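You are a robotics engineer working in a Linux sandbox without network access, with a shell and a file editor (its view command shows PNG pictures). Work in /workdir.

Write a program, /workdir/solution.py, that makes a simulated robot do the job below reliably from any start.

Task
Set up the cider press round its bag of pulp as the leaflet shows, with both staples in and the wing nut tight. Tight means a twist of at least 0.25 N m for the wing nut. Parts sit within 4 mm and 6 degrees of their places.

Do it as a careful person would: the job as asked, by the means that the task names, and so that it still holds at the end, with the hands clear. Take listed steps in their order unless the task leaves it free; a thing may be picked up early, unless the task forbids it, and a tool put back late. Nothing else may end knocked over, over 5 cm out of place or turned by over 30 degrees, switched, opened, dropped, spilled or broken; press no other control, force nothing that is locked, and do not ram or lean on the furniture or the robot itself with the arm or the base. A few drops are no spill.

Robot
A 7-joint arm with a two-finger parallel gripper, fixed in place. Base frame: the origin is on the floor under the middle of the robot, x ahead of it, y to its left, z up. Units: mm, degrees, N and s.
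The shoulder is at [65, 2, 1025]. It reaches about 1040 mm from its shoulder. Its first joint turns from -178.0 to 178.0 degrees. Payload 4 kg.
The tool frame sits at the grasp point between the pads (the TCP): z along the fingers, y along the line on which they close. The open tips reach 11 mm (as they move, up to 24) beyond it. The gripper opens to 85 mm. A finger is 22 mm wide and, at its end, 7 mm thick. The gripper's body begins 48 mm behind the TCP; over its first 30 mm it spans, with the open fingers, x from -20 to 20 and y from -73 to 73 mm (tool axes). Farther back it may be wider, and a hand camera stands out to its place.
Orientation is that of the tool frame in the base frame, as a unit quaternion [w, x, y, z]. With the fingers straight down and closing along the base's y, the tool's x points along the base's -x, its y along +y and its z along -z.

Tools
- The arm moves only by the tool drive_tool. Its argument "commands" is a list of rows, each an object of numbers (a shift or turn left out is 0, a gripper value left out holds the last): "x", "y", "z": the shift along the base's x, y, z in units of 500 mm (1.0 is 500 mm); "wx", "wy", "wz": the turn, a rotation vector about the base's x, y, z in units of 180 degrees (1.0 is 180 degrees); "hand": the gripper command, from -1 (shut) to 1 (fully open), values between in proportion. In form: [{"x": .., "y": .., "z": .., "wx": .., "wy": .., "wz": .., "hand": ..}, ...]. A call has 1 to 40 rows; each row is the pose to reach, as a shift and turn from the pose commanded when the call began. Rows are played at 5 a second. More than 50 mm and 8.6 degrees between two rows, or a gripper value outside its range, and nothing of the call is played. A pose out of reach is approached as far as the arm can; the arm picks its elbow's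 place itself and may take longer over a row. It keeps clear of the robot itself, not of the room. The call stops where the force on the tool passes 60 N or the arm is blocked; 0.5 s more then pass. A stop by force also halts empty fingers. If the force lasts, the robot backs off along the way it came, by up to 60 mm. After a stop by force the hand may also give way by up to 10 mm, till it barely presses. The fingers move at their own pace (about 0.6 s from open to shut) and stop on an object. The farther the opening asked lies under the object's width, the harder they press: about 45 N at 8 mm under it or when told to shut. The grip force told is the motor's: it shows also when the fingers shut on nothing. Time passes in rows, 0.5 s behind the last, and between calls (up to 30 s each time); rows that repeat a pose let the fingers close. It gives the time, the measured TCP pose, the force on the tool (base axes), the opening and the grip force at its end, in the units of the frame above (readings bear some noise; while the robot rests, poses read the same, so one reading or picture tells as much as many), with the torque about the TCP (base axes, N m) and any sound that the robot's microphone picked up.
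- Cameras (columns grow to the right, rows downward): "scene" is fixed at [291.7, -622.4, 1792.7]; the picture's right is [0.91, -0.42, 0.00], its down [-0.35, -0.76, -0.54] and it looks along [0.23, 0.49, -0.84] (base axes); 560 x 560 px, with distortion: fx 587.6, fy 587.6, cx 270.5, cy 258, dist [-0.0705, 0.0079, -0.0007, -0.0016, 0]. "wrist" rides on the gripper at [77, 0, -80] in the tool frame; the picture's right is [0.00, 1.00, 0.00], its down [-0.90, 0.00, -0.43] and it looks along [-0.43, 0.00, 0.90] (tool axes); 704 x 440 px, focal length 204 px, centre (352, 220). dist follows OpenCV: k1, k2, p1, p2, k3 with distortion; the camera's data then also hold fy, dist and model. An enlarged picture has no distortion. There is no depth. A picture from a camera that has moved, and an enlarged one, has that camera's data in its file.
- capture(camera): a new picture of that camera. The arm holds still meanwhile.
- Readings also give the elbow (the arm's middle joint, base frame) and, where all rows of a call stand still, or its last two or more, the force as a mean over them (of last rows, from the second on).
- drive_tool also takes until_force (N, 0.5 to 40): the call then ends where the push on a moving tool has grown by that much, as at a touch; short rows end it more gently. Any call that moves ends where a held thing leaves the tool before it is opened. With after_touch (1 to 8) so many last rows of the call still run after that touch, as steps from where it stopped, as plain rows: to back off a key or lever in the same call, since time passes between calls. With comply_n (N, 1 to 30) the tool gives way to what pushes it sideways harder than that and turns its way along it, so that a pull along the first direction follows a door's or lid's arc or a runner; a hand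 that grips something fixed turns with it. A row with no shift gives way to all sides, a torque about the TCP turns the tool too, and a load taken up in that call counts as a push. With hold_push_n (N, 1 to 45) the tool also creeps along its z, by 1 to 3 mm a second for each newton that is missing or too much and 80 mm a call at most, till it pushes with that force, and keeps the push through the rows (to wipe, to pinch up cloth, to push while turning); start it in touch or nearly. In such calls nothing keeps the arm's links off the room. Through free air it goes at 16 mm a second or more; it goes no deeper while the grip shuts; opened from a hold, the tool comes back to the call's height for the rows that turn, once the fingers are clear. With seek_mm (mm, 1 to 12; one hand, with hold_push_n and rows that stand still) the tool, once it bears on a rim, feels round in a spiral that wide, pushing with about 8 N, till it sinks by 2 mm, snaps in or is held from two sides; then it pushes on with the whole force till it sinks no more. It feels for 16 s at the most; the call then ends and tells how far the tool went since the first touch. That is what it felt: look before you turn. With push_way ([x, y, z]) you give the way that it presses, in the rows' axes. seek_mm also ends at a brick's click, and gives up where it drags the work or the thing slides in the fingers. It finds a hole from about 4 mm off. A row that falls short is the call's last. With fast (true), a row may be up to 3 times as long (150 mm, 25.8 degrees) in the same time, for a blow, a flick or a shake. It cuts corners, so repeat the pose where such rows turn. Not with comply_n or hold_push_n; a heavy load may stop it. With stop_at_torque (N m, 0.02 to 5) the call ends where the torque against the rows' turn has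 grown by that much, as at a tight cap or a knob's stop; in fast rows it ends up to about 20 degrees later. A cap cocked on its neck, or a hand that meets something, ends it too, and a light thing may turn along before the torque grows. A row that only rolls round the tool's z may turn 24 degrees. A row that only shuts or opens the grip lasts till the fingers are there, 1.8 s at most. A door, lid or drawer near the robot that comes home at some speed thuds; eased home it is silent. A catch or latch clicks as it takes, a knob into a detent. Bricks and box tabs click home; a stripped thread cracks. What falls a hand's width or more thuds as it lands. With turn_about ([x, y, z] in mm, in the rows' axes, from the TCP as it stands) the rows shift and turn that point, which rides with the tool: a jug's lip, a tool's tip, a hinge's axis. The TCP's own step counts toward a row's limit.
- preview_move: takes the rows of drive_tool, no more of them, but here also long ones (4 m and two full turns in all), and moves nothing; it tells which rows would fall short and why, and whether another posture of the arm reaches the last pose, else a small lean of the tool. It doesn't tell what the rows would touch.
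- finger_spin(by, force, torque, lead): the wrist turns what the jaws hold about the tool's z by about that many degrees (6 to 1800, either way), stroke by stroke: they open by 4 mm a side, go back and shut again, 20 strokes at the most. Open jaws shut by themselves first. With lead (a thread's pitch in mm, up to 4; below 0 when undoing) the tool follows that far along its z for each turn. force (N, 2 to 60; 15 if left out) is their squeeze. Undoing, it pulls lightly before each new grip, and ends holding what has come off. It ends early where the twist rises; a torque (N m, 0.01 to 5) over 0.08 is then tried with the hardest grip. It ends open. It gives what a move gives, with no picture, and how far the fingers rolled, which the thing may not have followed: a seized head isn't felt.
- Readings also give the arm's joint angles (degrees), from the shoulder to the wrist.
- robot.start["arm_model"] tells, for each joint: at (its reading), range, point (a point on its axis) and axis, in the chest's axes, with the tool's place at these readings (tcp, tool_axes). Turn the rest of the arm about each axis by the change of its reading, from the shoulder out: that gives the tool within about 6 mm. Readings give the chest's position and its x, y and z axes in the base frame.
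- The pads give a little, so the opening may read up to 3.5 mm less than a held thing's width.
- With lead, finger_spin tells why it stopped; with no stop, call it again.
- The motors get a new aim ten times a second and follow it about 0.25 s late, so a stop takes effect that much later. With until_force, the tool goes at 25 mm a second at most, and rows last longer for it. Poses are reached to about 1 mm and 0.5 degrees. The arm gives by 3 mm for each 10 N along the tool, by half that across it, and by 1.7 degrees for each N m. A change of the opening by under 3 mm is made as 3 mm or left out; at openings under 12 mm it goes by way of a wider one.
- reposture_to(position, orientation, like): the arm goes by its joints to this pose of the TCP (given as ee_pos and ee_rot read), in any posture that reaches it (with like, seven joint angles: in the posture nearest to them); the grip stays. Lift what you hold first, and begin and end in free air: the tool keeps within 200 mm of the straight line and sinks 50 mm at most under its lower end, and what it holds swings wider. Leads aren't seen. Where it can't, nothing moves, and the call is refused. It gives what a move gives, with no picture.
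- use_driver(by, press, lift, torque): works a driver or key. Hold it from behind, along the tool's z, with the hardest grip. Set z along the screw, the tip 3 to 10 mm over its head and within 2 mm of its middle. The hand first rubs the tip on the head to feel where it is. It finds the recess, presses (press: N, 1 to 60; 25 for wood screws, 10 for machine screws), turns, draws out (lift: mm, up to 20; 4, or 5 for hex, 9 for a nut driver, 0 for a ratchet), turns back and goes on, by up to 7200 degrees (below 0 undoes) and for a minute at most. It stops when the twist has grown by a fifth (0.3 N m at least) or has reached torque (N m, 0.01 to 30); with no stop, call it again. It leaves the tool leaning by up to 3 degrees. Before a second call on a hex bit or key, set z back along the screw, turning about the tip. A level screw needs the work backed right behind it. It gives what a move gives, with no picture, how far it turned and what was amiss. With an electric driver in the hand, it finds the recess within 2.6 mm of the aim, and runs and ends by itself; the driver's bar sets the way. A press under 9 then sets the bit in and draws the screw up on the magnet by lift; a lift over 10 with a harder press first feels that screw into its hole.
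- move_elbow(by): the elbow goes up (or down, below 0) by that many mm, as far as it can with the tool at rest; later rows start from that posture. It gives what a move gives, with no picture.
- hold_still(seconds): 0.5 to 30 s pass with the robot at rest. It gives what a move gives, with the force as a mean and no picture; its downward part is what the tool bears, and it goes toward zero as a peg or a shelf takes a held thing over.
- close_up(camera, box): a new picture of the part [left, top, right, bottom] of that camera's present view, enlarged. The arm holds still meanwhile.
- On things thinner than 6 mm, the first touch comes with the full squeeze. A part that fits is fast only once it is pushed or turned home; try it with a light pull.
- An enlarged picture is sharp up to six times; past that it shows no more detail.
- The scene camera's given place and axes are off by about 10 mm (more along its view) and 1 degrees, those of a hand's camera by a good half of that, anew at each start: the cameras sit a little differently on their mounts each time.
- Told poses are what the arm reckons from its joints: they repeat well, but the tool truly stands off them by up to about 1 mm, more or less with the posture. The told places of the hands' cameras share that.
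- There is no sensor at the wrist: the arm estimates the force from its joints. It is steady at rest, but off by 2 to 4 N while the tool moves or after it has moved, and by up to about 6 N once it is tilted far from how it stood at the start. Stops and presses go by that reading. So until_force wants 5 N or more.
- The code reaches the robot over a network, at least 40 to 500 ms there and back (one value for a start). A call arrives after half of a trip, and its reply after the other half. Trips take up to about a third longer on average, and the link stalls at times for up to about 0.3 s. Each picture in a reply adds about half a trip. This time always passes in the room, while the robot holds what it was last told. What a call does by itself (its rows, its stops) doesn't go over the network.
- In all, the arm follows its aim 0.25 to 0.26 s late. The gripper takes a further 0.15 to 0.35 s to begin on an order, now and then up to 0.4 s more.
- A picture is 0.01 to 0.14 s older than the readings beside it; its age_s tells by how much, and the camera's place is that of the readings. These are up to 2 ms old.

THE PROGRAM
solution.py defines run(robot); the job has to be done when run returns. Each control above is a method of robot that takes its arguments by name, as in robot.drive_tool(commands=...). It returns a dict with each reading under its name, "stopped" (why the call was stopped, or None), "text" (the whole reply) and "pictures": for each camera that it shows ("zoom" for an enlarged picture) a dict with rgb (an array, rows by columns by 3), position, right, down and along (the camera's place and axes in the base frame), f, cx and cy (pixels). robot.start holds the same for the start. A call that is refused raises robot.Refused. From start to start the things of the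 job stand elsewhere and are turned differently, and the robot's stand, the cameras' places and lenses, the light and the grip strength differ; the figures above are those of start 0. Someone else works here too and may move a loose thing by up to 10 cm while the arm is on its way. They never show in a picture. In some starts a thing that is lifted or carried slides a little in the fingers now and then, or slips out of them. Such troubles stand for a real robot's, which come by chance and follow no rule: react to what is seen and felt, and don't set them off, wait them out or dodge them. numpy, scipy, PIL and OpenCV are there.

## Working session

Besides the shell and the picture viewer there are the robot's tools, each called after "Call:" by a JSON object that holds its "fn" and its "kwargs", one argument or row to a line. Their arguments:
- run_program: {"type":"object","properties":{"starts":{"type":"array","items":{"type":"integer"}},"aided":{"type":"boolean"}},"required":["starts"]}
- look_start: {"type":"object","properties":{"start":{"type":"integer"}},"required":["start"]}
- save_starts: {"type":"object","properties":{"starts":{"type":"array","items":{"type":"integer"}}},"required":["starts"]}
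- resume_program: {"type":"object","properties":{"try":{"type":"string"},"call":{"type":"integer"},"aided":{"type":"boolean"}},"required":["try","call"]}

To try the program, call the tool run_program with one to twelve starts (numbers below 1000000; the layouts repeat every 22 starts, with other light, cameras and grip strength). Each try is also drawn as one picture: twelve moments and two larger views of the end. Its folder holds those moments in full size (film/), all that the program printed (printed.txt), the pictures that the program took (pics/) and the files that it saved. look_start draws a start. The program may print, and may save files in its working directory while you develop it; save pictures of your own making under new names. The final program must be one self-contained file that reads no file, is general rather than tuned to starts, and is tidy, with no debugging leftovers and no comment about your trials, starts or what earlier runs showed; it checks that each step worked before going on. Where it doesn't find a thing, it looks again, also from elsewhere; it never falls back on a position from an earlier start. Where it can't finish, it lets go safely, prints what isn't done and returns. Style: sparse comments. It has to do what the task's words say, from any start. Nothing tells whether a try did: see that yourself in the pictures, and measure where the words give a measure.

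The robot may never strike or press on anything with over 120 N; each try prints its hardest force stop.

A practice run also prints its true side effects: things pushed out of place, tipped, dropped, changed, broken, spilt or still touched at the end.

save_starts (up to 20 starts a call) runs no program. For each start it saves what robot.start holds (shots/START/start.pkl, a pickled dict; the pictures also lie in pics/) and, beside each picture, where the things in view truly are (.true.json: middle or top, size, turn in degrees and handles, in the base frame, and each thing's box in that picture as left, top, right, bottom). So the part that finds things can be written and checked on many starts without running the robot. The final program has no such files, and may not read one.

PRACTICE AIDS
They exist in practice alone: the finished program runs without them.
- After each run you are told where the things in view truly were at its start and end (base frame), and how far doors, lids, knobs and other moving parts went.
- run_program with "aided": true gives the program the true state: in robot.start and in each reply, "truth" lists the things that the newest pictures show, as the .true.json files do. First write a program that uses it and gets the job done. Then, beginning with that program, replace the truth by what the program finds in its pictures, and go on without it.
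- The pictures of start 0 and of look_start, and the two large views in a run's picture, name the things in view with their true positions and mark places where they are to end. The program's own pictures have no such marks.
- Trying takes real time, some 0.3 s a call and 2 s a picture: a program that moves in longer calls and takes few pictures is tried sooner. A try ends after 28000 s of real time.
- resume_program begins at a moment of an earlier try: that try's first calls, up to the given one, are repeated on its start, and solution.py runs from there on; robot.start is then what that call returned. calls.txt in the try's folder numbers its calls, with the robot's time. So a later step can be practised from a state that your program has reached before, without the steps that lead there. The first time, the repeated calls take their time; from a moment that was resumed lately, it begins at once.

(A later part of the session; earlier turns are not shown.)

```bash
cd /workdir; cat src/c_see.py
```

```text
# ---------------------------------------------------------------- seeing

# How a fit may move a thing (three shifts, three turns): the spans it searches, then the spreads it allows.
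ON_TABLE = (8, 8, 0, 0, 0, 7), (10, 10, 0.05, 0.02, 0.02, 10)
UNCALIBRATED = (7, 7, 14, 0, 0, 0), (10, 10, 10, 0.7, 0.7, 10)
IN_HAND = (5, 0, 5, 0, 8, 0), (4, 0.6, 4, 2, 8, 2)
END_ON = (0, 0, 4, 0, 0, 0), (0.15, 0.4, 3, 0.5, 0.3, 0.5)
ON_PRESS = (4, 4, 0, 0, 0, 5), (4, 4, 2, 2, 2, 5)
ASKEW = (4, 4, 6, 0, 0, 0), (4, 4, 4, 5, 5, 5)
FOUND = 0.42


def ramp(x, zero, one):
    return np.clip((x - zero) / (one - zero), 0, 1)


class View:
    """One picture of the hand camera; mount is where the camera truly sits against its told place."""

    def __init__(self, picture, gap, mount):
        self.rgb = picture['rgb']
        self.size = np.array(self.rgb.shape[1::-1])
        self.f, self.centre = picture['f'], np.array([picture['cx'], picture['cy']]) - 0.5
        axes = np.array([picture['right'], picture['down'], picture['along']]).T
        self.told = frame(Rotation.from_matrix(axes).as_matrix(), picture['position'])
        self.tool, self.gap = self.told @ inv(CAMERA), round(gap * 2) / 2
        self.T = self.told @ mount
        self.tone = cv2.GaussianBlur(np.log(self.rgb.astype(np.float32) + 25), (0, 0), 0.8)

    @property
    def eye(self):
        return self.T[:3, 3]

    def project(self, points):
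        q = (points - self.eye) @ self.T[:3, :3]
        return self.centre + self.f * q[..., :2] / np.maximum(q[..., 2:], 1)

    def holds(self, uv, margin=3):
        return ((uv > margin) & (uv < self.size - 1 - margin)).all(-1)

    def shows(self, thing, others=None):
        """Whether some of the thing is in the picture; given others, whether most of it is, unhidden."""
        points = apply(thing.T, thing.kind.shape.corners)
        inside = self.holds(self.project(points))
        return inside.mean() > 0.25 if others is None else (inside & ~self.blocked(points, others)).mean() > 0.7

    def blocked(self, points, things):
        hidden = np.zeros(len(points), bool)
        for shape, T in [(hand_shape(self.gap, False), self.tool)] + [(t.kind.shape, t.T) for t in things]:
            rays, reach = points - self.eye, apply(T, shape.middle) - self.eye
            nearest = rays * np.clip(rays @ reach / (rays * rays).sum(1), 0, 1)[:, None]
            near = ~hidden & (norm(nearest - reach, axis=1) < shape.radius)
            if near.any():
                hidden[near] = shape.hides(apply(inv(T), points[near]), apply(inv(T), self.eye), 0.5)
        return hidden

    def open_area(self, things):
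        """Mask of the pixels that neither the fingers nor these things cover."""
        mask = np.ones(self.size[::-1], np.uint8)
        for shape, T in [(hand_shape(self.gap, False), self.tool)] + [(t.kind.shape, t.T) for t in things]:
            for solid in shape.solids:
                uv = np.clip(self.project(apply(T, solid.reshape(-1, 3))), -20000, 20000)
                cv2.fillConvexPoly(mask, cv2.convexHull(uv.round().astype(np.int32)), 0)
        return cv2.erode(mask, np.ones((5, 5), np.uint8))

    def colours(self):
        """How much each pixel looks like each material, judged against the grey of the table."""
        log = np.log(cv2.GaussianBlur(self.rgb.astype(np.float32), (0, 0), 0.7) + 10)
        a, b, light = log[..., 0] - log[..., 1], log[..., 1] - log[..., 2], log.mean(2)
        grey = (self.open_area([]) > 0) & (abs(a) < 0.3) & (b > -0.2) & (b < 0.35) & (light > 3.9)
        for _ in range(2):
            ref = [np.median(c[grey]) if grey.any() else 0 for c in (a, b, light)]
            grey &= (abs(a - ref[0]) < 0.07) & (abs(b - ref[1]) < 0.1)
        a, b, light = a - ref[0], b - ref[1], light - ref[2]
        plain = ramp(abs(a), 0.18, 0.1) * ramp(abs(b), 0.22, 0.14)
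        return {'red': ramp(a - 0.5 * np.maximum(b, 0), 0.34, 0.5),
                'wood': ramp(a + 0.1 * (self.rgb[..., 0] > 235), 0.0, 0.08) * ramp(b, 0.1, 0.2) * ramp(a - b, 0.3, 0.18),
                'green': ramp(a, -0.08, -0.18),
                'dark': ramp(light, -0.3, -0.55) * plain,
                'brown': ramp(a, 0.08, 0.16) * ramp(a, 0.52, 0.42) * ramp(light, -0.1, -0.3) * ramp(b - a, 0.06, -0.02),
                'white': ramp(light, 0.1, 0.25) * plain}

    def slopes(self, uv, across, steps):
        """The picture's contrast at these steps (px) across a line through each point."""
        steps = np.r_[steps[0] - 1, steps, steps[-1] + 1]
        strip = 0
        for side in (-1.5, 0, 1.5):
            xy = (uv + side * across[:, ::-1] * [1, -1])[:, None] + steps[None, :, None] * across[:, None]
            strip = strip + cv2.remap(self.tone, xy.astype(np.float32), None, cv2.INTER_LINEAR,
                                      borderMode=cv2.BORDER_REPLICATE) / 3
        return norm(strip[:, 2:] - strip[:, :-2], axis=2)


class Match:
    """The edges of a shape at a pose, each paired with the best edge within reach (mm) in a view."""

    def __init__(self, shape, T, view, reach, others=None):
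        rows = shape.visible_edges(apply(inv(T), view.eye))
        points, along = apply(T, rows[:, 0]), rows[:, 1] @ T[:3, :3].T
        keep = view.holds(view.project(points))
        if others is not None:
            keep[keep] = ~view.blocked(points[keep], others)
        rays = unit(points - view.eye)
        keep &= norm(np.cross(rays, along), axis=1) > 0.3
        self.points, self.count = points[keep], int(keep.sum())
        self.way = unit(np.cross(rays[keep], along[keep]))
        self.miss = self.weight = self.met = np.zeros(0)
        if not self.count:
            return
        uv = view.project(self.points)
        line = view.project(self.points + 0.2 * along[keep]) - uv
        across = unit(line[:, ::-1] * [1, -1])
        self.slant = np.arctan2(across[:, 1], across[:, 0])
        self.scale = ((view.project(self.points + 0.2 * self.way) - uv) * across).sum(1) / 0.2
        pixels = max(2.0, reach * np.median(abs(self.scale)))
        steps = np.arange(-int(pixels) - 1, int(pixels) + 2)
        slope = view.slopes(uv, across, steps)
        self.peaks = slope[:, 1:-1] * (slope[:, 1:-1] >= slope[:, :-2]) * (slope[:, 1:-1] >= slope[:, 2:])
        best = (np.sqrt(self.peaks) * np.exp(-0.7 * (steps[1:-1] / pixels) ** 2)).argmax(1)
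        before, at, after = (slope[np.arange(self.count), best + k] for k in range(3))
        offset = steps[1:-1][best] + np.clip(0.5 * (before - after) / np.minimum(before - 2 * at + after, -1e-6), -0.5, 0.5)
        strength = self.peaks[np.arange(self.count), best]
        self.miss = offset / self.scale
        self.met = (strength > 0.05) & ((abs(offset) < 1.0) | (abs(self.miss) < 0.6))
        self.weight = (ramp(strength, 0.02, 0.15) / (1 + (offset / max(0.7, 0.35 * pixels)) ** 2) ** 2
                       * min(1, 150 / self.count) / (0.3 ** 2 + (0.5 / self.scale) ** 2))

    def jacobian(self, about, axes):
        return np.c_[self.way @ axes, np.radians(np.cross(self.points - about, self.way) @ axes)]


def nudged(T, step, about, axes):
    return shifted(turned(T, axes @ step[3:], about), axes @ step[:3])


def sweep(thing, views, others, spans, axes):
    """Of a grid of shifts and turns within these spans, takes the one that lays most edges on edges."""
    grid = np.array(list(itertools.product(*[np.linspace(-s, s, 15) if s else [0] for s in spans])))
    reach = norm(spans[:3]) + np.radians(norm(spans[3:])) * thing.kind.shape.radius
    score = -1e-3 * norm(grid, axis=1)
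    for m in (Match(thing.kind.shape, thing.T, view, reach, others) for view in views):
        if m.count:
            some = np.arange(0, m.count, m.count // 250 + 1)
            blur = max(0.7, max(spans[:3]) / 12 * np.median(abs(m.scale)))
            proof = gaussian_filter1d(np.sqrt(ramp(m.peaks, 0.03, 0.3)), blur, axis=1)
            offsets = (m.jacobian(thing.middle, axes) * m.scale[:, None])[some] @ grid.T + proof.shape[1] / 2
            score = score + blur * proof[some[:, None], np.clip(offsets.astype(int), 0, proof.shape[1] - 1)].sum(0)
    thing.T = nudged(thing.T, grid[score.argmax()], thing.middle, axes)


def fit(thing, views, others=(), freedom=ON_TABLE, axes=np.eye(3)):
    """Moves the thing until its edges lie on those in the views; returns the share that does."""
    spans, sigma = np.array(freedom, float)
    if not thing.kind.period:
        spans[3:] *= abs(thing.T[:3, 2] @ axes) < 0.9
    views = [v for v in views if v.shows(thing)]
    if spans.any():
        sweep(thing, views, others, spans, axes)
    stiffness, total = 1 / np.square(sigma), np.zeros(6)
    for reach in (2.5, 2, 1.5, 1):
        H, g = np.diag(stiffness), -stiffness * total
        for view in views:
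            m = Match(thing.kind.shape, thing.T, view, reach, others)
            J = m.jacobian(thing.middle, axes)
            H, g = H + J.T @ (J * m.weight[:, None]), g + J.T @ (m.weight * m.miss)
        step = np.linalg.solve(H, g)
        thing.T, total = nudged(thing.T, step, thing.middle, axes), total + step
    return agreement(thing, views, others)


def drift(things, view, others):
    """How far these things, taken as one, appear shifted from where they are known to be."""
    shift = np.zeros(3)
    for reach in (2, 1.5, 1):
        H, g = np.eye(3), -shift
        for thing in things:
            m = Match(thing.kind.shape, shifted(thing.T, shift), view, reach, [t for t in others if t is not thing])
            H, g = H + m.way.T @ (m.way * m.weight[:, None]), g + m.way.T @ (m.weight * m.miss)
        shift = shift + np.linalg.solve(H, g)
    return shift


def agreement(thing, views, others=()):
    met = np.concatenate([[]] + [Match(thing.kind.shape, thing.T, v, 1.0, others).met for v in views])
    return met.sum() / (len(met) + 10)


def colour_share(thing, views, others=()):
    if not thing.kind.spots:
        return 1.0
    colour, spots = next(iter(thing.kind.spots.items()))
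    points, seen = apply(thing.T, spots), []
    for view in views:
        uv = view.project(points)
        uv = uv[view.holds(uv) & ~view.blocked(points, others)].round().astype(int)
        seen += list(view.colours[colour][uv[:, 1], uv[:, 0]])
    return sum(seen) / (len(seen) + 1)


def confirm(thing, views, others, freedom=ON_TABLE):
    """Scores a thing near its known pose by edges and colour, and refines that pose if it is there."""
    seen = Thing(thing.kind, thing.T)
    score = fit(seen, views, others, freedom) * np.sqrt(colour_share(seen, views, others))
    if score > FOUND:
        thing.T = seen.T
    return score


def fit_held(thing, view):
    """Fits a thing in the fingers, searching wider and wider for as long as it fits poorly."""
    axes = view.tool[:3, :3]
    if thing.kind is STAPLE and angle_between(thing.T[:3, 2], -axes[:, 2]) < 25:
        if (score := fit(thing, [view], (), END_ON, axes)) > 0.55:
            return score
    start, best = thing.T, (fit(thing, [view], (), IN_HAND, axes), thing.T)
    for spans in ((14, 0, 14, 0, 24, 0), (0, 5, 0, 20, 0, 20), (8, 0, 8, 0, 50, 0), (0, 0, 0, 12, 12, 55)):
        for T in (start, best[1]) if best[0] < 0.62 else ():
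            thing.T = T
            fit(thing, [view], (), (spans, (4, 2, 4, 5, 8, 5)), axes)
            best = max(best, (fit(thing, [view], (), IN_HAND, axes), thing.T), key=lambda b: b[0])
    score, thing.T = best
    return score


def face_press(press, view):
    """Turns the press to where its feet and spout are seen; returns the share of its edges that fit."""
    spots = np.vstack([[[x, y, 28] for x in (-117, -123, -129) for y in (-9, -3, 3, 9)],
                       *round_about([[[x, y, 4] for x in (114, 121, 128) for y in (-10, 10)]], 0, 120, 240)])
    yaws = np.arange(0, 360, 2)
    uv = view.project(np.array([apply(press.T @ pose(yaw=yaw), spots) for yaw in yaws]))
    red = cv2.remap(view.colours['red'], uv.astype(np.float32), None, cv2.INTER_LINEAR).mean(1)
    options = []
    for _ in range(3):
        option = Thing(PRESS, press.T @ pose(yaw=yaws[red.argmax()]))
        options.append((fit(option, [view], (), UNCALIBRATED), red.max(), option.T))
        red[abs(wrap(yaws - yaws[red.argmax()])) < 15] = 0
    score, _, press.T = max(options, key=lambda o: o[0] + 0.2 * o[1])
    return score


def find_pads(view):
    """The finger pads as this view shows them, whatever the camera's mount."""
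    found = []
    for shift in [np.zeros(3), *(6 * np.eye(3)), *(-6 * np.eye(3))]:
        pads = Thing(Kind('pads', pad_shape(view.gap), []), shifted(view.tool, shift))
        for span in (7, 2):
            score = fit(pads, [view], None, ((span, span, span, 0, 0, 0), (5, 5, 5, 0.6, 0.6, 0.6)), view.T[:3, :3])
        found.append((score, pads))
    return max(found, key=lambda f: f[0])


def calibrate(press, sights, mount):
    """Fits the press and the camera's mount together. A sight is a view and a thing (the press or
    the pads) as found in that view alone; its edges are paired there."""
    stiffness, pairs = 1 / np.square([50, 50, 50, 0.02, 0.02, 50, 20, 20, 20, 2, 2, 2]), []
    for view, thing in sights:
        m = Match(thing.kind.shape, thing.T, view, 1.2, () if thing.kind is PRESS else None)
        rays = unit(apply(inv(view.T), m.points + m.way * m.miss[:, None]))
        pairs.append((view, thing.kind is PRESS, m, apply(inv(thing.T), m.points), rays, m.way @ view.T[:3, :3]))
    for _ in range(8):
        H, g = np.diag(stiffness), -stiffness * np.r_[np.zeros(6), mount[:3, 3], rotvec(mount)]
        for view, fixed, m, points, rays, ways in pairs:
            T = view.told @ mount
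            m.points, m.way = apply(press.T if fixed else view.tool, points), ways @ T[:3, :3].T
            reach = m.points - T[:3, 3]
            miss = ((norm(reach, axis=1)[:, None] * rays @ T[:3, :3].T - reach) * m.way).sum(1)
            J = np.c_[fixed * m.jacobian(press.T[:3, 3], np.eye(3)), -m.jacobian(T[:3, 3], T[:3, :3])]
            weight = m.weight * (1 if fixed else 0.2)
            H, g = H + J.T @ (J * weight[:, None]), g + J.T @ (weight * miss)
        step = np.linalg.solve(H, g)
        press.T = nudged(press.T, step[:6], press.T[:3, 3], np.eye(3))
        mount = mount @ frame(rotation(step[9:]), step[6:9])
    for view, _ in sights:
        view.T = view.told @ mount
    return mount


class Search:
    """Finds things on a level patch (its frame and x, y limits) by colour, then by their edges."""
    CELL, PAD = 3.0, 95

    def __init__(self, views, patch, limits, known):
        self.views, self.patch, self.known = views, patch, list(known)
        margin = self.CELL * self.PAD
        self.xs, self.ys = (np.arange(a - margin, b + margin, self.CELL) for a, b in (limits[:2], limits[2:]))
        self.cover([])

    def cover(self, things):
        self.known += things
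        self.open, self.layers = [v.open_area(self.known).astype(np.float32) for v in self.views], {}

    def layer(self, colour, height):
        """How well the views agree that this colour is at each cell of this level."""
        if (colour, height) not in self.layers:
            cells = apply(self.patch, np.stack(np.meshgrid(self.xs, self.ys, [height], indexing='ij'), -1)[:, :, 0])
            seen, value = [], []
            for view, area in zip(self.views, self.open):
                uv = view.project(cells).astype(np.float32)
                seen.append(cv2.remap(area, uv, None, cv2.INTER_NEAREST))
                value.append(cv2.remap(view.colours[colour], uv, None, cv2.INTER_LINEAR))
            seen, value = np.array(seen), np.array(value)
            mean = (seen * value).sum(0) / np.maximum(seen.sum(0), 1)
            least = (value + 1 - seen).min(0)
            layer = np.where(seen.any(0), (mean + np.minimum(least, mean)) / 2, 0.25)
            self.layers[colour, height] = cv2.GaussianBlur(layer, (0, 0), 0.8)
        return self.layers[colour, height]

    def guesses(self, kind, count):
        skin = kind.shape.skin
        low, high = skin.min(0) - 12, skin.max(0) + 12
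        grid = np.mgrid[low[0]:high[0]:2, low[1]:high[1]:2].reshape(2, -1).T
        away, nearest = cKDTree(skin[:, :2]).query(grid, 12)
        ring = np.c_[grid, skin[nearest, 2].mean(1)][abs(away[:, 0] - 6) < 1]
        ring = spread(ring[ring[:, 2] < 80], 32)
        groups = [(colour, spots, 0.3 if k else 1.0) for k, (colour, spots) in enumerate(kind.spots.items())]
        total = sum(weight for _, _, weight in groups)
        groups.append((groups[0][0], ring, -0.6))
        period, step = max(kind.period, 1), min(10, 450 / kind.shape.radius)
        yaws = np.arange(-50, 50, step) if kind is LEAFLET else np.arange(0, period, step)
        nx, ny = len(self.xs) - 2 * self.PAD, len(self.ys) - 2 * self.PAD
        scores = np.zeros((len(yaws), nx, ny), np.float32)
        for score, yaw in zip(scores, yaws):
            for colour, spots, weight in groups:
                for x, y, z in apply(pose(yaw=yaw), spots):
                    i, j = self.PAD + round(x / self.CELL), self.PAD + round(y / self.CELL)
                    score += weight / total / len(spots) * self.layer(colour, 6 * round(z / 6))[i:i + nx, j:j + ny]
        for _ in range(count):
            k, i, j = np.unravel_index(scores.argmax(), scores.shape)
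            if scores[k, i, j] < 0.2:
                return
            yield self.patch @ pose(self.xs[self.PAD + i], self.ys[self.PAD + j], 0, yaws[k])
            near = abs(wrap(yaws - yaws[k], period)) < 3.1 * step
            scores[near, max(i - 4, 0):i + 5, max(j - 4, 0):j + 5] = 0

    def best(self, kind, tries=5, freedom=ON_TABLE):
        found = [(0.0, None)]
        for T in self.guesses(kind, tries):
            thing = Thing(kind, T)
            edges = fit(thing, self.views, self.known, freedom)
            if gap_between(thing.kind.shape.skin, thing.T, self.known) > -4:
                found.append((edges * np.sqrt(colour_share(thing, self.views, self.known)), thing))
                if found[-1][0] > 0.66:
                    break
        return max(found, key=lambda f: f[0])


class Hunt:
    """Finds a part that fell near a point of the table, however it lies and on whatever is there,
    by the edges that nothing known accounts for."""
    CELL, REACH, PAD, WAYS = 3.0, 42, 45, 8

    def __init__(self, views, centre, known):
        self.views, self.centre, self.known = views, centre, known
        self.proofs = [self.strange_edges(view) for view in views]
        size = 2 * (self.REACH + self.PAD) + 1
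        points = np.vstack([apply(t.T, t.kind.shape.skin) for t in known]) - centre
        cells = np.clip((points[:, :2] / self.CELL).round().astype(int) + size // 2, 0, size - 1)
        heights = np.zeros((size, size), np.float32)
        np.maximum.at(heights, tuple(cells.T), points[:, 2])
        self.heights = cv2.erode(cv2.dilate(heights, np.ones((2, 2))), np.ones((3, 3)))

    def way_of(self, match):
        return np.round(match.slant / np.pi * self.WAYS).astype(int) % self.WAYS

    def strange_edges(self, view):
        """For each direction, a picture of how well an unexplained edge runs that way; one under the other."""
        scale = view.f / norm(self.centre - view.eye)
        dx, dy = (cv2.Sobel(view.tone, -1, *order) / 4 for order in ((1, 0), (0, 1)))
        free = np.array([view.open_area([])] * self.WAYS)
        for thing in self.known:
            m = Match(thing.kind.shape, thing.T, view, 1, [t for t in self.known if t is not thing])
            for uv, way in zip(view.project(m.points).round().astype(int).tolist(), self.way_of(m) if m.count else ()):
                for near in (way - 1, way, way + 1):
                    cv2.circle(free[near % self.WAYS], uv, round(2 * scale + 0.5), 0, -1)
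        layers = []
        for angle, mask in zip(np.arange(self.WAYS) * np.pi / self.WAYS, free):
            c, s = np.float32([np.cos(angle), np.sin(angle)])
            proof = mask * ramp(norm(c * dx + s * dy, axis=2) - 1.5 * norm(c * dy - s * dx, axis=2), 0.02, 0.12)
            proof = cv2.GaussianBlur(cv2.dilate(proof, np.ones([round(2.5 * scale) | 1] * 2)), (0, 0), scale)
            layers.append(proof - 0.7 * cv2.GaussianBlur(proof, (0, 0), 10 * scale))
        return np.vstack(layers)

    def guess(self, kind, T):
        """The best spot for a part turned like this, let down on what lies below: its score and pose."""
        under = apply(T, kind.shape.skin)
        under = spread(under[under[:, 2] < 30], 40)
        n = 2 * self.REACH + 1
        z = np.max([self.heights[i:i + n, j:j + n] - up for (i, j), up in
                    zip((under[:, :2] / self.CELL).round().astype(int) + self.PAD, under[:, 2])] + [np.zeros((n, n))], axis=0)
        spots = np.c_[self.CELL * (np.indices((n, n)).reshape(2, -1).T - self.REACH), z.ravel()] + self.centre
        score = np.zeros(len(spots))
        for view, proof in zip(self.views, self.proofs):
            m = Match(kind.shape, shifted(T, self.centre), view, 1)
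            if m.count:
                some = np.linspace(0, m.count - 1, 70).astype(int)
                a, b = (np.float32(p @ view.T[:3, :3]) for p in (spots - view.eye, m.points[some] - self.centre))
                zoom = np.float32(view.f) / np.maximum(a[:, None, 2] + b[:, 2], 1)
                u, v = (np.clip((a[:, None, k] + b[:, k]) * zoom + np.float32(view.centre[k]), 0, int(view.size[k]) - 1) for k in (0, 1))
                score += cv2.remap(proof, u, v + np.float32(self.way_of(m)[some] * view.size[1]), cv2.INTER_NEAREST).mean(1)
        return score.max(), shifted(T, spots[score.argmax()])

    def settle(self, thing):
        for spans in ((5, 5, 0, 0, 0, 6), (0, 0, 14, 20, 20, 0), (3, 3, 0, 0, 0, 3)):
            score = fit(thing, self.views, self.known, (spans, ASKEW[1]))
        if gap_between(thing.kind.shape.skin, thing.T, self.known) < -8 or thing.kind.bottom(thing.T) < self.centre[2] - 5:
            return 0.0
        return score * np.sqrt(colour_share(thing, self.views, self.known))

    def best(self, kind, likely):
        """The part's best fit, from these likely poses and from guesses for each way it can lie."""
        things = [Thing(kind, T) for T in likely if norm((T[:3, 3] - self.centre)[:2]) < 220]
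        for k, rest in enumerate(kind.rests):
            yaws = np.arange(0, 360 if k and kind.period else max(kind.period, 1), min(10, 300 / kind.shape.radius))
            kept = []
            for _, T in sorted((self.guess(kind, pose(yaw=yaw) @ rest) for yaw in yaws), key=lambda g: -g[0]):
                if len(kept) < 4 and all(norm(rotvec(T @ inv(other))) > 12 or norm((T - other)[:3, 3]) > 20 for other in kept):
                    kept.append(T)
            things += [Thing(kind, T) for T in kept]
        return max(((self.settle(thing), thing) for thing in things), key=lambda f: f[0])


def gap_between(points, T, things, limit=30.0):
    """The least distance from points given in the frame T to these things, up to the limit."""
    points = apply(T, points)
    low, high = points.min(0), points.max(0)
    for thing in things:
        if norm(np.clip(thing.middle, low, high) - thing.middle) < thing.kind.shape.radius + limit:
            limit = thing.kind.shape.least_distance(apply(inv(thing.T), points), limit)
    return limit
```

```bash
cd /workdir; cat src/d_arm.py; cat dev/hook.py; cat dev/v.sh; cat dev/build.py
```

```text
# ---------------------------------------------------------------- the arm

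DOWN = np.diag([1.0, -1.0, -1.0])


class Trouble(Exception):
    """A step did not work."""


class Arm:
    """Moves in polar terms round the shoulder: azimuth, radius, height, two leans and the wrist's twist."""

    def __init__(self, robot):
        self.robot = robot
        start = robot.start
        chest = frame(np.array(start['chest axes']).T, start['chest position'])
        joints = apply(chest, [*start['arm_model']['point'], start['arm_model']['tcp']])
        self.shoulder = np.append(joints[0, :2], joints[1, 2])
        self.upper, self.fore, self.hand = norm(joints[[3, 5, 7]] - joints[[1, 3, 5]], axis=1)
        self.reach = self.upper + self.fore - 7
        self.bias = np.zeros(3)
        self.note(start)

    def note(self, reply):
        self.T = frame(Rotation.from_quat(np.roll(reply['ee_rot'], -1)).as_matrix(), reply['ee_pos'] + self.bias)
        self.gap, self.joints = reply['finger_gap'], np.array(reply['joint angles'])
        self.force, self.torque = np.array(reply['contact_force']), np.array(reply['torque'])
        self.stopped = reply['stopped']
        return self.stopped

    def call(self, control, **arguments):
        try:
            return self.note(getattr(self.robot, control)(**arguments))
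        except self.robot.Refused as refusal:
            raise Trouble(f'a move was refused ({refusal})')

    def bearing(self, point):
        x, y = point[:2] - self.shoulder[:2]
        return np.degrees(np.arctan2(y, x)), np.hypot(x, y)

    def polar(self, T):
        azimuth, radius = self.bearing(T[:3, 3])
        R = rotation([0, 0, -azimuth]) @ T[:3, :3]
        lean = unit(np.cross(-UP, R[:, 2])) * angle_between(-UP, R[:, 2])
        return np.array([azimuth, radius, T[2, 3], lean[0], lean[1], yaw_of(rotation(-lean) @ R)])

    def from_polar(self, azimuth, radius, z, sideways=0.0, inward=0.0, twist=0.0):
        R = rotation([sideways, inward, 0]) @ rotation([0, 0, twist]) @ DOWN
        return pose(*self.shoulder[:2], 0, azimuth) @ frame(R, [radius, 0, z])

    def wrist(self, T):
        return T[:3, 3] - self.hand * T[:3, 2]

    def posture(self, T, most_twist=165):
        """Joint angles for this pose with the elbow straight up, or None where it is out of range."""
        azimuth, radius = self.bearing(self.wrist(T))
        height = self.wrist(T)[2] - self.shoulder[2]
        span = np.hypot(radius, height)
        if not 265 < span < self.reach:
            return None
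        bend = np.arccos((span ** 2 - self.upper ** 2 - self.fore ** 2) / (2 * self.upper * self.fore))
        lift = np.arctan2(radius, height) - np.arcsin(self.fore * np.sin(bend) / span)
        bend, lift = np.degrees([bend, lift])
        M = rotation([0, -lift - bend, 0]) @ rotation([0, 0, -azimuth]) @ T[:3, :3] @ np.diag([-1, -1, 1])
        roll = wrap(-np.degrees(np.arctan2(M[1, 2], M[0, 2])), 180) if M[2, 2] < 0.999 else 0.0
        M = rotation([0, 0, roll]) @ M
        pitch, twist = np.degrees([np.arctan2(M[0, 2], M[2, 2]), np.arctan2(-M[1, 0], M[1, 1])])
        if abs(pitch) < 112 and abs(twist) <= most_twist:
            return [azimuth, lift, 0.0, bend, roll, pitch, twist]

    def forearm(self, T):
        azimuth, lift = self.posture(T)[:2]
        elbow = self.shoulder + self.upper * rotation([0, 0, azimuth]) @ rotation([0, lift, 0]) @ UP
        return np.linspace(elbow, self.wrist(T), 24)

    def pulled_in(self, T, limit=np.inf):
        """The nearest pose toward the shoulder that is in reach and within this radius."""
        azimuth, radius = self.bearing(T[:3, 3])
        for step in np.arange(max(0, radius - limit), 400, 4):
            if self.posture(shifted(T, -step * level(azimuth)), 180):
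                return shifted(T, -step * level(azimuth))
        return T

    def viewpoint(self, centre, distance, sideways=0.0, inward=0.0, twist=0.0):
        """A pose from which the hand camera sees this point clear of the fingers."""
        R = self.from_polar(self.bearing(centre)[0], 0, 0, sideways, inward, twist)[:3, :3]
        return self.pulled_in(frame(R, centre - R @ (CAMERA[:3, 3] + distance * unit([-0.1, 0, 1]))))

    def leg(self, A, B, step, turn):
        """Poses from A to B, eased at both ends: straight if the way is short, else round the shoulder."""
        a, b = self.polar(A), self.polar(B)
        shift, spin = B[:3, 3] - A[:3, 3], rotvec(B @ inv(A))
        straight = norm(shift[:2]) < 120 and abs(b[5] - a[5]) < 90

        def at(s):
            return shifted(turned(A, s * spin), s * shift) if straight else self.from_polar(*(a + s * (b - a)))

        rate = max(max(norm(at(s + 0.02)[:3, 3] - at(s)[:3, 3]) / step, norm(rotvec(at(s + 0.02) @ inv(at(s)))) / turn)
                   for s in (0, 0.49, 0.98)) / 0.02
        count = int(np.ceil(rate)) + (2 if rate > 1 else 0) or 1
        pace = np.minimum(np.minimum(np.arange(count), np.arange(count)[::-1]) + 1, 3)
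        return [at(s) for s in np.cumsum(pace) / pace.sum()]

    def play(self, poses, gap=None, **options):
        base = self.T
        for k in range(0, len(poses), 40):
            rows = [dict(zip(('x', 'y', 'z', 'wx', 'wy', 'wz'),
                             np.r_[(T[:3, 3] - base[:3, 3]) / 500, rotvec(T @ inv(base)) / 180].tolist()))
                    for T in poses[k:k + 40]]
            if gap is not None:
                rows[0]['hand'] = float(np.clip(gap / 42.5 - 1, -1, 1))
            if self.call('drive_tool', commands=rows, **options):
                break
            base = poses[k + len(rows) - 1]
        return self.stopped

    def move(self, *goals, step=42.0, turn=7.8, **options):
        """Drives through the goals; returns why it stopped early, if it did."""
        poses = [self.T]
        for goal in goals:
            poses += self.leg(poses[-1], goal, step, turn)
        return self.play(poses[1:] + poses[-1:], **options)

    def go(self, *goals, **options):
        if self.move(*goals, **options):
            raise Trouble(f'the arm was stopped on its way ({self.stopped})')
        if norm(self.T[:3, 3] - goals[-1][:3, 3]) > 12 or norm(rotvec(self.T @ inv(goals[-1]))) > 4:
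            raise Trouble('the arm fell short of its goal')

    def fingers(self, gap):
        self.play([self.T] * 4, gap)
        return self.gap

    def reposture(self, T):
        orientation = np.roll(Rotation.from_matrix(T[:3, :3]).as_quat(), 1).tolist()
        self.call('reposture_to', position=T[:3, 3].tolist(), orientation=orientation,
                  like=[float(q) for q in self.posture(T)])

    def resting_torque(self):
        readings = []
        for _ in range(3):
            self.call('hold_still', seconds=0.5)
            readings.append(self.torque)
        return np.mean(readings, axis=0)

    def look(self, mount, points=None):
        """A view of the hand camera, enlarged to hold these points."""
        if points is None:
            picture = self.robot.capture(camera='wrist')['pictures']['wrist']
        else:
            native = self.robot.start['pictures']['wrist']
            size = np.array(native['rgb'].shape[1::-1])
            q = apply(inv(self.T @ CAMERA @ mount), points)
            uv = np.clip([native['cx'], native['cy']] + native['f'] * q[:, :2] / np.maximum(q[:, 2:], 1), 0, size)
            half = size / 2 * np.clip(((uv.max(0) - uv.min(0)) / size).max(), 0.17, 0.99)
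            middle = np.clip((uv.max(0) + uv.min(0)) / 2, half, size - half)
            corners = np.r_[middle - half, middle + half].round().astype(int).tolist()
            picture = self.robot.close_up(camera='wrist', box=corners)['pictures']['zoom']
        view = View(picture, self.gap, mount)
        self.bias += 0.3 * (view.tool - self.T)[:3, 3]
        self.T = view.tool
        return view
import pickle as _pk, time as _tm, traceback as _tb, sys as _sys
_LINES = []; _print0 = print
def print(*a):
    _LINES.append(' '.join(map(str, a)))
np.set_printoptions(suppress=True, precision=1, linewidth=200)
_LOG = []; _JOB = []; _TRUTH = []
_KN = {'basket half': HALF, 'locking staple': STAPLE, 'half lid': LID, 'notched block': NOTCHED, 'plain block': PLAIN, 'pressure plate': PLATE, 'wing nut': NUT}
def _who():
    return '/'.join(f.name for f in _tb.extract_stack()[:-2] if f.name in Job.__dict__ and f.name not in ('look', '_w'))[-40:]
def _state():
    j = _JOB[0]
    return [(t.kind.name, t.T.copy()) for t in j.others() if t is not None]
class _Robot:
    def __init__(s, r): s._r = r; s.start = r.start; s.Refused = r.Refused; s.n = 0
    def __getattr__(s, name):
        def call(**kw):
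            if _LOG and _LOG[-1][3] is None: _LOG[-1][3] = _state(); _LOG[-1][2] = _JOB[0].mount
            rep = getattr(s._r, name)(**kw); s.n += 1
            if rep.get('pictures'):
                pic = dict(list(rep['pictures'].values())[0])
                _LOG.append([pic, _JOB[0].arm.gap, None, None, f'{s.n} {_who()}', rep.get('truth')])
                print(f'#{s.n} pic{len(_LOG) - 1} {_who()}')
            else:
                extra = {k: v for k, v in kw.items() if k not in ('commands', 'position', 'orientation', 'like')}
                lines = [l for l in rep['text'].split('\n') if not any(l.startswith(k) for k in ('time', 'ee_', 'contact_f', 'torque', 'finger_gap', 'gripper_f', 'joint a', 'elbow', 'chest', 'truth', 'joints allow', 'stopped in'))]
                print(f"#{s.n} t{rep['time']:.0f} {_who()} n{len(kw.get('commands', []))} {extra or ''} p{np.array(rep['ee_pos'])} F{np.array(rep['contact_force'])} M{rep['torque']} gap {rep['finger_gap']} gf {rep['gripper_force']} q{np.array(rep['joint angles']).round().astype(int)} {(rep['stopped'] or '')[:110]} {' '.join(lines)[:300]}")
            return rep
        return call
_fit0 = fit
def fit(thing, views, others=(), freedom=ON_TABLE, axes=np.eye(3)):
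    T0 = thing.T; m0 = thing.middle; q = _fit0(thing, views, others, freedom, axes)
    if _sys._getframe(1).f_code.co_name not in ('best', 'face_press', 'find_pads', 'settle'):
        print(f'   fit {thing.kind.name} {q:.2f} moved {(thing.middle - m0) @ axes} {rotvec(thing.T @ inv(T0)) @ axes} at {thing.middle} yaw {yaw_of(thing.T):.1f} tilt {angle_between(thing.T[:3, 2], UP):.1f}')
    return q
_drift0 = drift
def drift(*a):
    d = _drift0(*a); print('   drift', d); return d
_plan0 = plan
def plan(arm, thing, *a):
    t = _tm.process_time(); r = _plan0(arm, thing, *a)
    print(f'   plan {thing.kind.name} {thing.middle} cost {r[0]:.2f}', r[1] and (r[1].T[:3, 3], r[1].opening, arm.polar(thing.T @ r[1].T), arm.polar(r[2] @ r[1].T)), f'{_tm.process_time() - t:.1f}s'); return r
_best0 = Search.best
def _best(s, kind, *a, **k):
    r = _best0(s, kind, *a, **k); print(f'   search {kind.name} {r[0]:.2f}', r[1] and (r[1].middle, round(yaw_of(r[1].T), 1))); return r
Search.best = _best
_hb0 = Hunt.best
def _hb(s, kind, *a):
    t = _tm.process_time(); r = _hb0(s, kind, *a); print(f'   hunt {kind.name} {r[0]:.2f} at {r[1].middle} lie {r[1].lie} up {r[1].T[2, :3].round(2).tolist()} {_tm.process_time() - t:.0f}s'); return r
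Hunt.best = _hb
_init0 = Job.__init__
def _init(s, robot):
    _JOB[:] = [s]; _init0(s, robot)
Job.__init__ = _init
_tinit = Trouble.__init__
def _ti(s, *a):
    print('!! TROUBLE', *a); _tinit(s, *a)
Trouble.__init__ = _ti
_run0 = run
def run(robot):
    _LOG.clear(); _LINES.clear(); t = _tm.process_time()
    try:
        _run0(_Robot(robot))
    except Exception:
        print('!! CRASH', _tb.format_exc()[-700:])
    finally:
        if _LOG and _LOG[-1][3] is None: _LOG[-1][3] = _state(); _LOG[-1][2] = _JOB[0].mount
        for e in _LOG: e[0]['rgb'] = cv2.imencode('.jpg', e[0]['rgb'], [1, 97])[1]
        _pk.dump(_LOG, open('log.pkl', 'wb'))
        j = _JOB[0]
        print('mount', j.mount[:3, 3], rotvec(j.mount), 'press', j.press and (j.press.T[:3, 3], yaw_of(j.press.T)), 'cpu', round(_tm.process_time() - t))
        open('log.txt', 'w').write('\n'.join(_LINES) + '\n')
        n = 0; out = []
        for l in _LINES:
            if l.startswith('#'): n = l.split()[0]
            if l.startswith(('!!', 'Stopped')) and 'held thing left' not in l: out.append(f"{n} {l.replace('!! TROUBLE the ', '')[:(60, 700)['CRASH' in l]]}")
        _print0('; '.join(out[:8] + out[8:][-2:]), f'[{len(out)} troubles]')
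#!/bin/bash
# v.sh RUN FROM [TO]: short view of a run's prints
f=$(ls -d /workdir/runs/$1*|head -1)/log.txt
awk -v a=${2:-0} -v b=${3:-99999} '/^#/{n=substr($1,2)+0} n>=a&&n<=b' $f | sed -e 's/fit_part.//' -e 's/np.float64//g' -e 's/array//g' -e "s/until_force/uf/" -e 's/ mean force.*//' -e 's/stopped in row/STOP/' -e 's/the force on the tool changed.*/touch/' -e 's/  */ /g' -e 's/\[ /[/g' | cut -c1-${W:-210}
import sys,glob
mods=sorted(glob.glob('/workdir/src/[a-e]_*.py'))
src=''.join(open(m).read() for m in mods)
open('/workdir/dev/sol.py','w').write(src)
if len(sys.argv)>1:
    open('/workdir/solution.py','w').write(src+''.join('\n\n'+open(f).read() for f in sys.argv[1:] if f!='final'))
```

```bash
cd /workdir; sed -n 1,360p src/e_job.py
```

```text
# ---------------------------------------------------------------- choosing a grip

MOST_LEAN = 49


class Grip:
    """The tool's pose in a thing's frame, with the width held and the opening to come with."""

    def __init__(self, T, width, cost):
        self.T, self.width, self.cost, self.opening = T, width, cost, width + 18


def grips_of(thing):
    """Grips from above, tilted about the closing line and, for far things, rolled out of it."""
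    up = thing.T[2, :3]
    floor = (thing.kind.shape.corners @ up).min()
    rolls = (0, 8, -8, 16, -16) if thing.kind in (NOTCHED, PLAIN, NUT) else (0,)
    for at, axis, width, cost in thing.kind.grips:
        slant = abs(up @ axis)
        if slant > 0.55:
            continue
        above = unit(up - (up @ axis) * axis)
        at = at + above * max(0, floor + 9.5 + slant * (width / 2 + 12) - at @ up) / (above @ up)
        for y, tilt, roll in itertools.product((axis, -axis), range(-48, 49, 8), rolls):
            z = rotation(tilt * y) @ -above
            R = np.array([np.cross(y, z), y, z]).T @ rotation([roll, 0, 0])
            lean = np.radians(abs(tilt))
            tip = at + above * (8.5 * np.sin(lean) + 7.5 * (np.cos(lean) - 1) + abs(roll) / 8)
            yield Grip(frame(R, tip - (fingertip(width) - 7.5) * R[:, 2]), width, cost + abs(tilt) / 10 + abs(roll) / 2)


def crowding(gap, wanted):
    return np.inf if gap < 0.2 else 3 * max(0, 1 - gap / wanted) ** 2 + 3 * max(0, 1 - gap)


def room_for_hand(arm, T, opening, things, shifts):
    """The least gap between these things and the arm, with the tool at these shifts from this pose."""
    skin = hand_shape(round(opening)).skin
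    return min(gap_between(arm.forearm(T), np.eye(4), things, 80) - 50,
               *(gap_between(skin, shifted(T, shift), things, 12) for shift in shifts))


def room_to_let_go(arm, T, width, others, table):
    if not all(arm.posture(shifted(T, up * UP)) for up in (0, 60)):
        return -np.inf
    return min(room_for_hand(arm, T, width + 7, others, np.outer((0, 20, 45, 80), UP)),
               4 * (apply(T, hand_shape(width + 7).corners)[:, 2].min() - table))


def leaning(kind, goal, grip, limit):
    """The goal, tipped as far as the hand needs, and by how much; None where that passes the limit."""
    way = goal[:3, :3] @ grip.T[:3, 2]
    excess = angle_between(way, -UP) - MOST_LEAN
    if excess <= 0:
        return goal, 0
    if excess < limit:
        tipped = turned(goal, excess * unit(np.cross(UP, way)), apply(goal, kind.shape.middle))
        return kind.grounded(tipped, kind.bottom(goal)), excess


def plan(arm, thing, goals, others, table):
    """The cheapest grip that takes the thing to one of the goals (pose, cost, lean allowed): cost, grip and goal."""
    options = []
    for grip in grips_of(thing):
        T = thing.T @ grip.T
        start = arm.posture(T)
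        if start and arm.posture(shifted(T, (60 if thing.kind is HALF else 35) * UP)):
            for goal, cost, limit in goals:
                goal, lean = leaning(thing.kind, goal, grip, limit) or (None, None)
                if goal is not None and (end := arm.posture(goal @ grip.T)):
                    strain = 0.4 * ((start[6] / 165) ** 4 + (end[6] / 165) ** 4)
                    options.append((grip.cost + cost + strain + lean / 5, grip, goal))

    @functools.cache
    def cost_of_taking(grip):
        T, costs = thing.T @ grip.T, {}
        way_in = np.outer((0, 20, 45, 80), -T[:3, 2])
        for side, cost in ((9, 0), (5, 0.5)):
            opening = min(grip.width + 2 * side, 84)
            costs[opening] = (cost + crowding(apply(T, hand_shape(opening).corners)[:, 2].min() - table, 2)
                              + crowding(room_for_hand(arm, T, opening, [thing], way_in), 3)
                              + crowding(room_for_hand(arm, T, opening, others, [*way_in, way_in[-1] + 90 * UP]), 10))
            if costs[opening] < 0.5:
                break
        grip.opening = min(costs, key=costs.get)
        return costs[grip.opening]

    best = np.inf, None, None
    for cost, grip, goal in sorted(options, key=lambda o: o[0]):
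        if cost > best[0] - 0.2:
            break
        if cost + cost_of_taking(grip) < best[0]:
            cost += cost_of_taking(grip) + crowding(room_to_let_go(arm, goal @ grip.T, grip.width, others, table), 7)
            best = min(best, (cost, grip, goal), key=lambda o: o[0])
    return best


def way_out(thing, others):
    """The level shift that the thing needs before it can rise clear of its neighbours."""
    def room(shift, heights):
        return min(gap_between(thing.kind.shape.skin, shifted(thing.T, shift + up * UP), others, 8) for up in heights)

    options = [np.zeros(3)] + [far * level(angle) for far in (10, 22, 40) for angle in range(0, 360, 30)]
    least = min(room(options[0], [2]), 3) - 1
    for wanted in (3, 1, -1):
        for shift in options:
            if room(shift, (10, 20, 35, 55)) > wanted and min(room(shift * part, [3]) for part in (0.5, 1)) > least:
                return shift
    return options[0]


# ---------------------------------------------------------------- the job

STEPS = HALF, HALF, STAPLE, STAPLE, LID, LID, NOTCHED, NOTCHED, PLAIN, PLAIN, PLATE, NUT
REGRIP_COST = 5.0
TIGHT = 0.6  # N m
STOWED = pose(z=36)


class Job:
    def __init__(self, robot):
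        self.robot, self.arm = robot, Arm(robot)
        self.mount, self.press = np.eye(4), None
        self.fixtures, self.parts, self.trodden = [], [], []
        self.held = self.grip = self.origin = self.fallen = None
        self.repairs = 0

    @property
    def table(self):
        return self.press.T[2, 3]

    def look(self, points=None):
        return self.arm.look(self.mount, points)

    def others(self, *but):
        return [t for t in [self.press, *self.fixtures, *self.parts] if t not in but]

    def placed(self, kind):
        return [t for t in self.parts if t.kind is kind and t.place is not None]

    def loose(self, kind=None):
        return [t for t in self.parts if t.place is None and kind in (None, t.kind)]

    def to_do(self):
        return [kind for k, kind in enumerate(STEPS) if STEPS[:k + 1].count(kind) > len(self.placed(kind))]

    def missing(self):
        known = [t.kind for t in self.parts + self.fixtures]
        kinds = HALF, LEAFLET, LID, NOTCHED, PLAIN, PLATE, NUT
        return [kind for kind in kinds for _ in range((STEPS.count(kind) or 1) - known.count(kind))]

    def empty_holders(self):
        return [t for t in self.fixtures if t.kind is HOLDER and all(part.holder is not t for part in self.parts)]

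    def stands_on_table(self, thing):
        return thing.T[2, 2] > 0.9995 and abs(thing.T[2, 3] - self.table) < 1

    def on_press(self, thing):
        return norm((thing.middle - self.press.middle)[:2]) < 125

    # ---- finding things

    def find_press(self):
        arm, scene = self.arm, self.robot.start['pictures']['scene']
        eye, along = np.array(scene['position']), np.array(scene['along'])
        ahead = arm.bearing(eye + along * (TABLE - eye[2]) / along[2])[0]
        for azimuth in np.clip(ahead + np.array([0, 45, -45, 90, -90, 135, -135]), -160, 160):
            arm.reposture(arm.from_polar(azimuth, 500, TABLE + 380, 0, -15))
            search = Search([self.look()], pose(*arm.shoulder[:2], TABLE, azimuth), (280, 760, -330, 330), [])
            score, self.press = search.best(PRESS, freedom=UNCALIBRATED)
            if score > 0.15 and self.calibrate():
                return
        self.press = None
        raise Trouble('the press was not found')

    def calibrate(self):
        arm, press, sights, close_ups = self.arm, self.press, [], []
        for sideways, twist in ((20, 100), (-20, -100), (0, 0)):
            arm.go(arm.viewpoint(press.T[:3, 3] + 60 * UP, 340, sideways, 0, twist))
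            view = self.look(apply(press.T, [*drum(150, 0, 40).reshape(-1, 3), 235 * UP]))
            own = Search([view], press.T, (-30, 30, -30, 30), []).best(PRESS, tries=3, freedom=UNCALIBRATED)[1]
            if own is None:
                return False
            face_press(own, view)
            sights.append((view, own))
            if twist:
                close_ups.append(self.look(apply(arm.T, box(-14, 14, -58, 58, -30, 16).reshape(-1, 3))))
        press.T = pose(*own.T[:3, 3], yaw_of(own.T))
        self.mount = calibrate(press, sights, self.mount)
        for view, own in sights:
            own.T = press.T
            fit(own, [view], (), UNCALIBRATED)
        for view in close_ups:
            view.T = view.told @ self.mount
            score, pads = find_pads(view)
            if score > 0.6:
                sights.append((view, pads))
        self.mount = calibrate(press, sights, self.mount)
        return min(agreement(press, [view]) for view, _ in sights[:3]) > 0.45

    def look_down(self, spot, distance, size, sideways=0, twist=0):
        lean = np.interp(self.arm.bearing(spot)[1], (540, 760), (-6, -24))
        self.travel(self.arm.viewpoint(spot, distance, sideways, lean, twist))
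        deep, wide = size
        return self.look(apply(pose(*spot, self.arm.bearing(spot)[0]), [[-deep, 0, 0], [deep, 0, 0], [0, wide, 0], [0, -wide, 0]]))

    def look_round(self, point, size):
        """Yields views of the table round this point, from one side after another."""
        spot = np.append(point[:2], self.table + 60 * (norm((point - self.press.middle)[:2]) < 150))
        for sideways, twist in ((0, 0), (20, 60), (-20, -60)):
            yield self.look_down(spot, 400, size, sideways, twist)

    def take_stock(self, views, patch, limits):
        """Forgets standing parts that these views show to be gone, and searches them for what is missing."""
        for thing in filter(self.stands_on_table, self.loose()):
            showing = [v for v in views if v.shows(thing, self.others(thing))]
            if showing and confirm(thing, showing, self.others(thing)) < FOUND:
                self.parts.remove(thing)
        search = Search(views, patch, limits, self.others())
        for kind in self.missing():
            score, thing = search.best(kind)
            if score > FOUND:
                (self.fixtures if kind is LEAFLET else self.parts).append(thing)
                self.trodden.append(thing.middle[:2])
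                search.cover([thing])

    def survey(self, aside=0):
        azimuth, radius = self.arm.bearing(self.press.T[:3, 3])
        patch = pose(*self.arm.shoulder[:2], self.table, azimuth)
        views = [self.look_down(apply(patch, (radius + out) * level(turn + aside)), 440, (200, 290))
                 for turn, out in ((36, -10), (0, -30), (-36, -10), (-38, 220), (-12, 220), (12, 220), (38, 220))]
        self.take_stock(views, patch, (100, 980, -780, 780))

    def find_holders(self):
        """The staples stand in their holders, to either side in front of the press."""
        for side in (1, -1):
            spot, views = self.press.T @ pose(-118, side * 180), []
            if any(t.kind is HOLDER and side * apply(inv(self.press.T), t.middle)[1] > 0 for t in self.fixtures):
                continue
            for view, far in zip(self.look_round(spot[:3, 3], (140, 170)), (40, 80, 140)):
                views.append(view)
                score, holder = Search(views, spot, (-far, far, -far, far), self.others()).best(HOLDER)
                if score > FOUND + 0.13 / len(views):
                    self.fixtures.append(holder)
                    self.parts.append(Thing(STAPLE, holder.T @ STOWED, holder))
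                    self.trodden.append(holder.middle[:2])
                    break

    def search_round(self, point):
        views = []
        for view in self.look_round(point, (200, 240)):
            views.append(view)
            self.take_stock(views, pose(*point[:2], self.table), (-240, 240, -240, 240))
            if not set(self.missing()) - {LEAFLET}:
                break

    def find_fallen(self):
        """Looks for the part that fell, first where it left the fingers, then round about."""
        kind, point = self.fallen.kind, self.fallen.middle
        holders = self.empty_holders() if kind is STAPLE else []
        likely = [shifted(goal, 12 * (kind is NUT) * UP) for goal, *_ in self.goals(kind) if yaw_of(goal) >= 0 or kind.period == 360]
        for shift in [np.zeros(3)] + [200 * level(angle) for angle in range(0, 360, 60)]:
            views = list(self.look_round(point + shift, (160, 190)))
            hunt = Hunt(views, np.append((point + shift)[:2], self.table), self.others())
            score, thing = hunt.best(kind, likely + [holder.T @ STOWED for holder in holders])
            if score > FOUND + 0.05:
                break
        else:
            raise Trouble(f'the fallen {kind.name} was not found')
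        self.fallen = None
        self.parts.append(thing)
        if abs(kind.bottom(thing.T) - self.table) < 4:
            thing.T = kind.grounded(thing.T, self.table)
            if thing.T[2, 2] > 0.997 and kind is not STAPLE:
                thing.T = pose(*thing.T[:2, 3], self.table, yaw_of(thing.T))
        for holder in holders:
            if norm((holder.T @ STOWED - thing.T)[:3, 3]) < 5 and thing.T[2, 2] > 0.98:
                thing.holder = holder
        if norm((point - self.press.middle)[:2]) < 200:
            self.check_press(views, thing)

    # ---- checking the press

    def drift(self, view):
        return drift([self.press, *self.placed(HALF)], view, self.others())

    def refit(self, thing, views, shift):
        """Measures a part on the press in views that show the press shifted by this much."""
        seen = Thing(thing.kind, shifted(thing.T, shift))
        freedom = END_ON if thing.kind is STAPLE and len(views) == 1 else ON_PRESS
        score = fit(seen, views, self.others(thing), freedom)
        if score > 0.4:
            thing.T = shifted(seen.T, -shift)
        return score

    def place_of(self, thing):
        """Which of its kind's places the thing is in, if any; one that was set right often may be farther off."""
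        kind, slack = thing.kind, 0.25 * min(self.repairs, 4)
        for k, place in enumerate(kind.places):
            own = inv(self.press.T @ place) @ thing.T
            off = apply(own, kind.shape.middle) - kind.shape.middle
            turn = max(angle_between(own[:3, 2], UP), abs(wrap(yaw_of(own), kind.period)) if kind not in (PLATE, NUT) else 0)
            if norm(off[:2]) < 2.6 + slack and -6 < off[2] < 3 + slack and turn < 4.5 + slack:
                return k

    def check_press(self, views, newcomer):
        """Measures the parts that lie open on the press anew, and whether each is in its place."""
        shift = np.mean([self.drift(view) for view in views], axis=0)
        for thing in [t for t in self.parts if t is newcomer or t.place is not None and t.kind in (NOTCHED, PLAIN)]:
            showing = [v for v in views if thing is newcomer or v.shows(thing, self.others(thing))]
            if not showing or not self.on_press(thing):
                continue
            if self.refit(thing, showing, shift) > 0.4:
                thing.place = self.place_of(thing)
                self.repairs += thing.place is None
            else:
                self.lose(thing)
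                raise Trouble(f'the {thing.kind.name} is not seen on the press')

    def lose(self, thing):
        self.parts.remove(thing)
        self.fallen = thing

    # ---- moving

    def aloft(self, T):
        """This pose, raised and drawn in so that the hand and its load pass over everything."""
        points = hand_shape(40).corners
        if self.held:
            points = np.vstack([points, apply(inv(self.grip.T), self.held.kind.shape.corners)])
        rise = self.table + SPINDLE_TOP + 28 - apply(T, points)[:, 2].min()
        return self.arm.pulled_in(shifted(T, max(0, rise) * UP), self.arm.bearing(self.press.T[:3, 3])[1] + 110)

    def go(self, *goals, **options):
        try:
            self.arm.go(*goals, **options)
        finally:
            self.check_hold()

    def travel(self, goal, **options):
        if abs(self.arm.joints[2]) > 50:
            self.go(self.aloft(self.arm.T))
            self.arm.call('move_elbow', by=150)
        self.go(self.aloft(self.arm.T), self.aloft(goal), goal, **options)

    def ease(self, *goals, force=8, step=6):
        """A slow move that ends at a touch; tells whether it did."""
        stopped = self.arm.move(*goals, step=step, turn=3, until_force=force)
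        self.check_hold()
        return bool(stopped)

    def check_hold(self):
        if self.held:
            thing, thing.T = self.held, self.arm.T @ inv(self.grip.T)
            if self.arm.gap < 0.4 * self.grip.width or 'left the tool' in (self.arm.stopped or ''):
                self.held = None
                self.lose(thing)
                raise Trouble(f'the {thing.kind.name} left the fingers')
```

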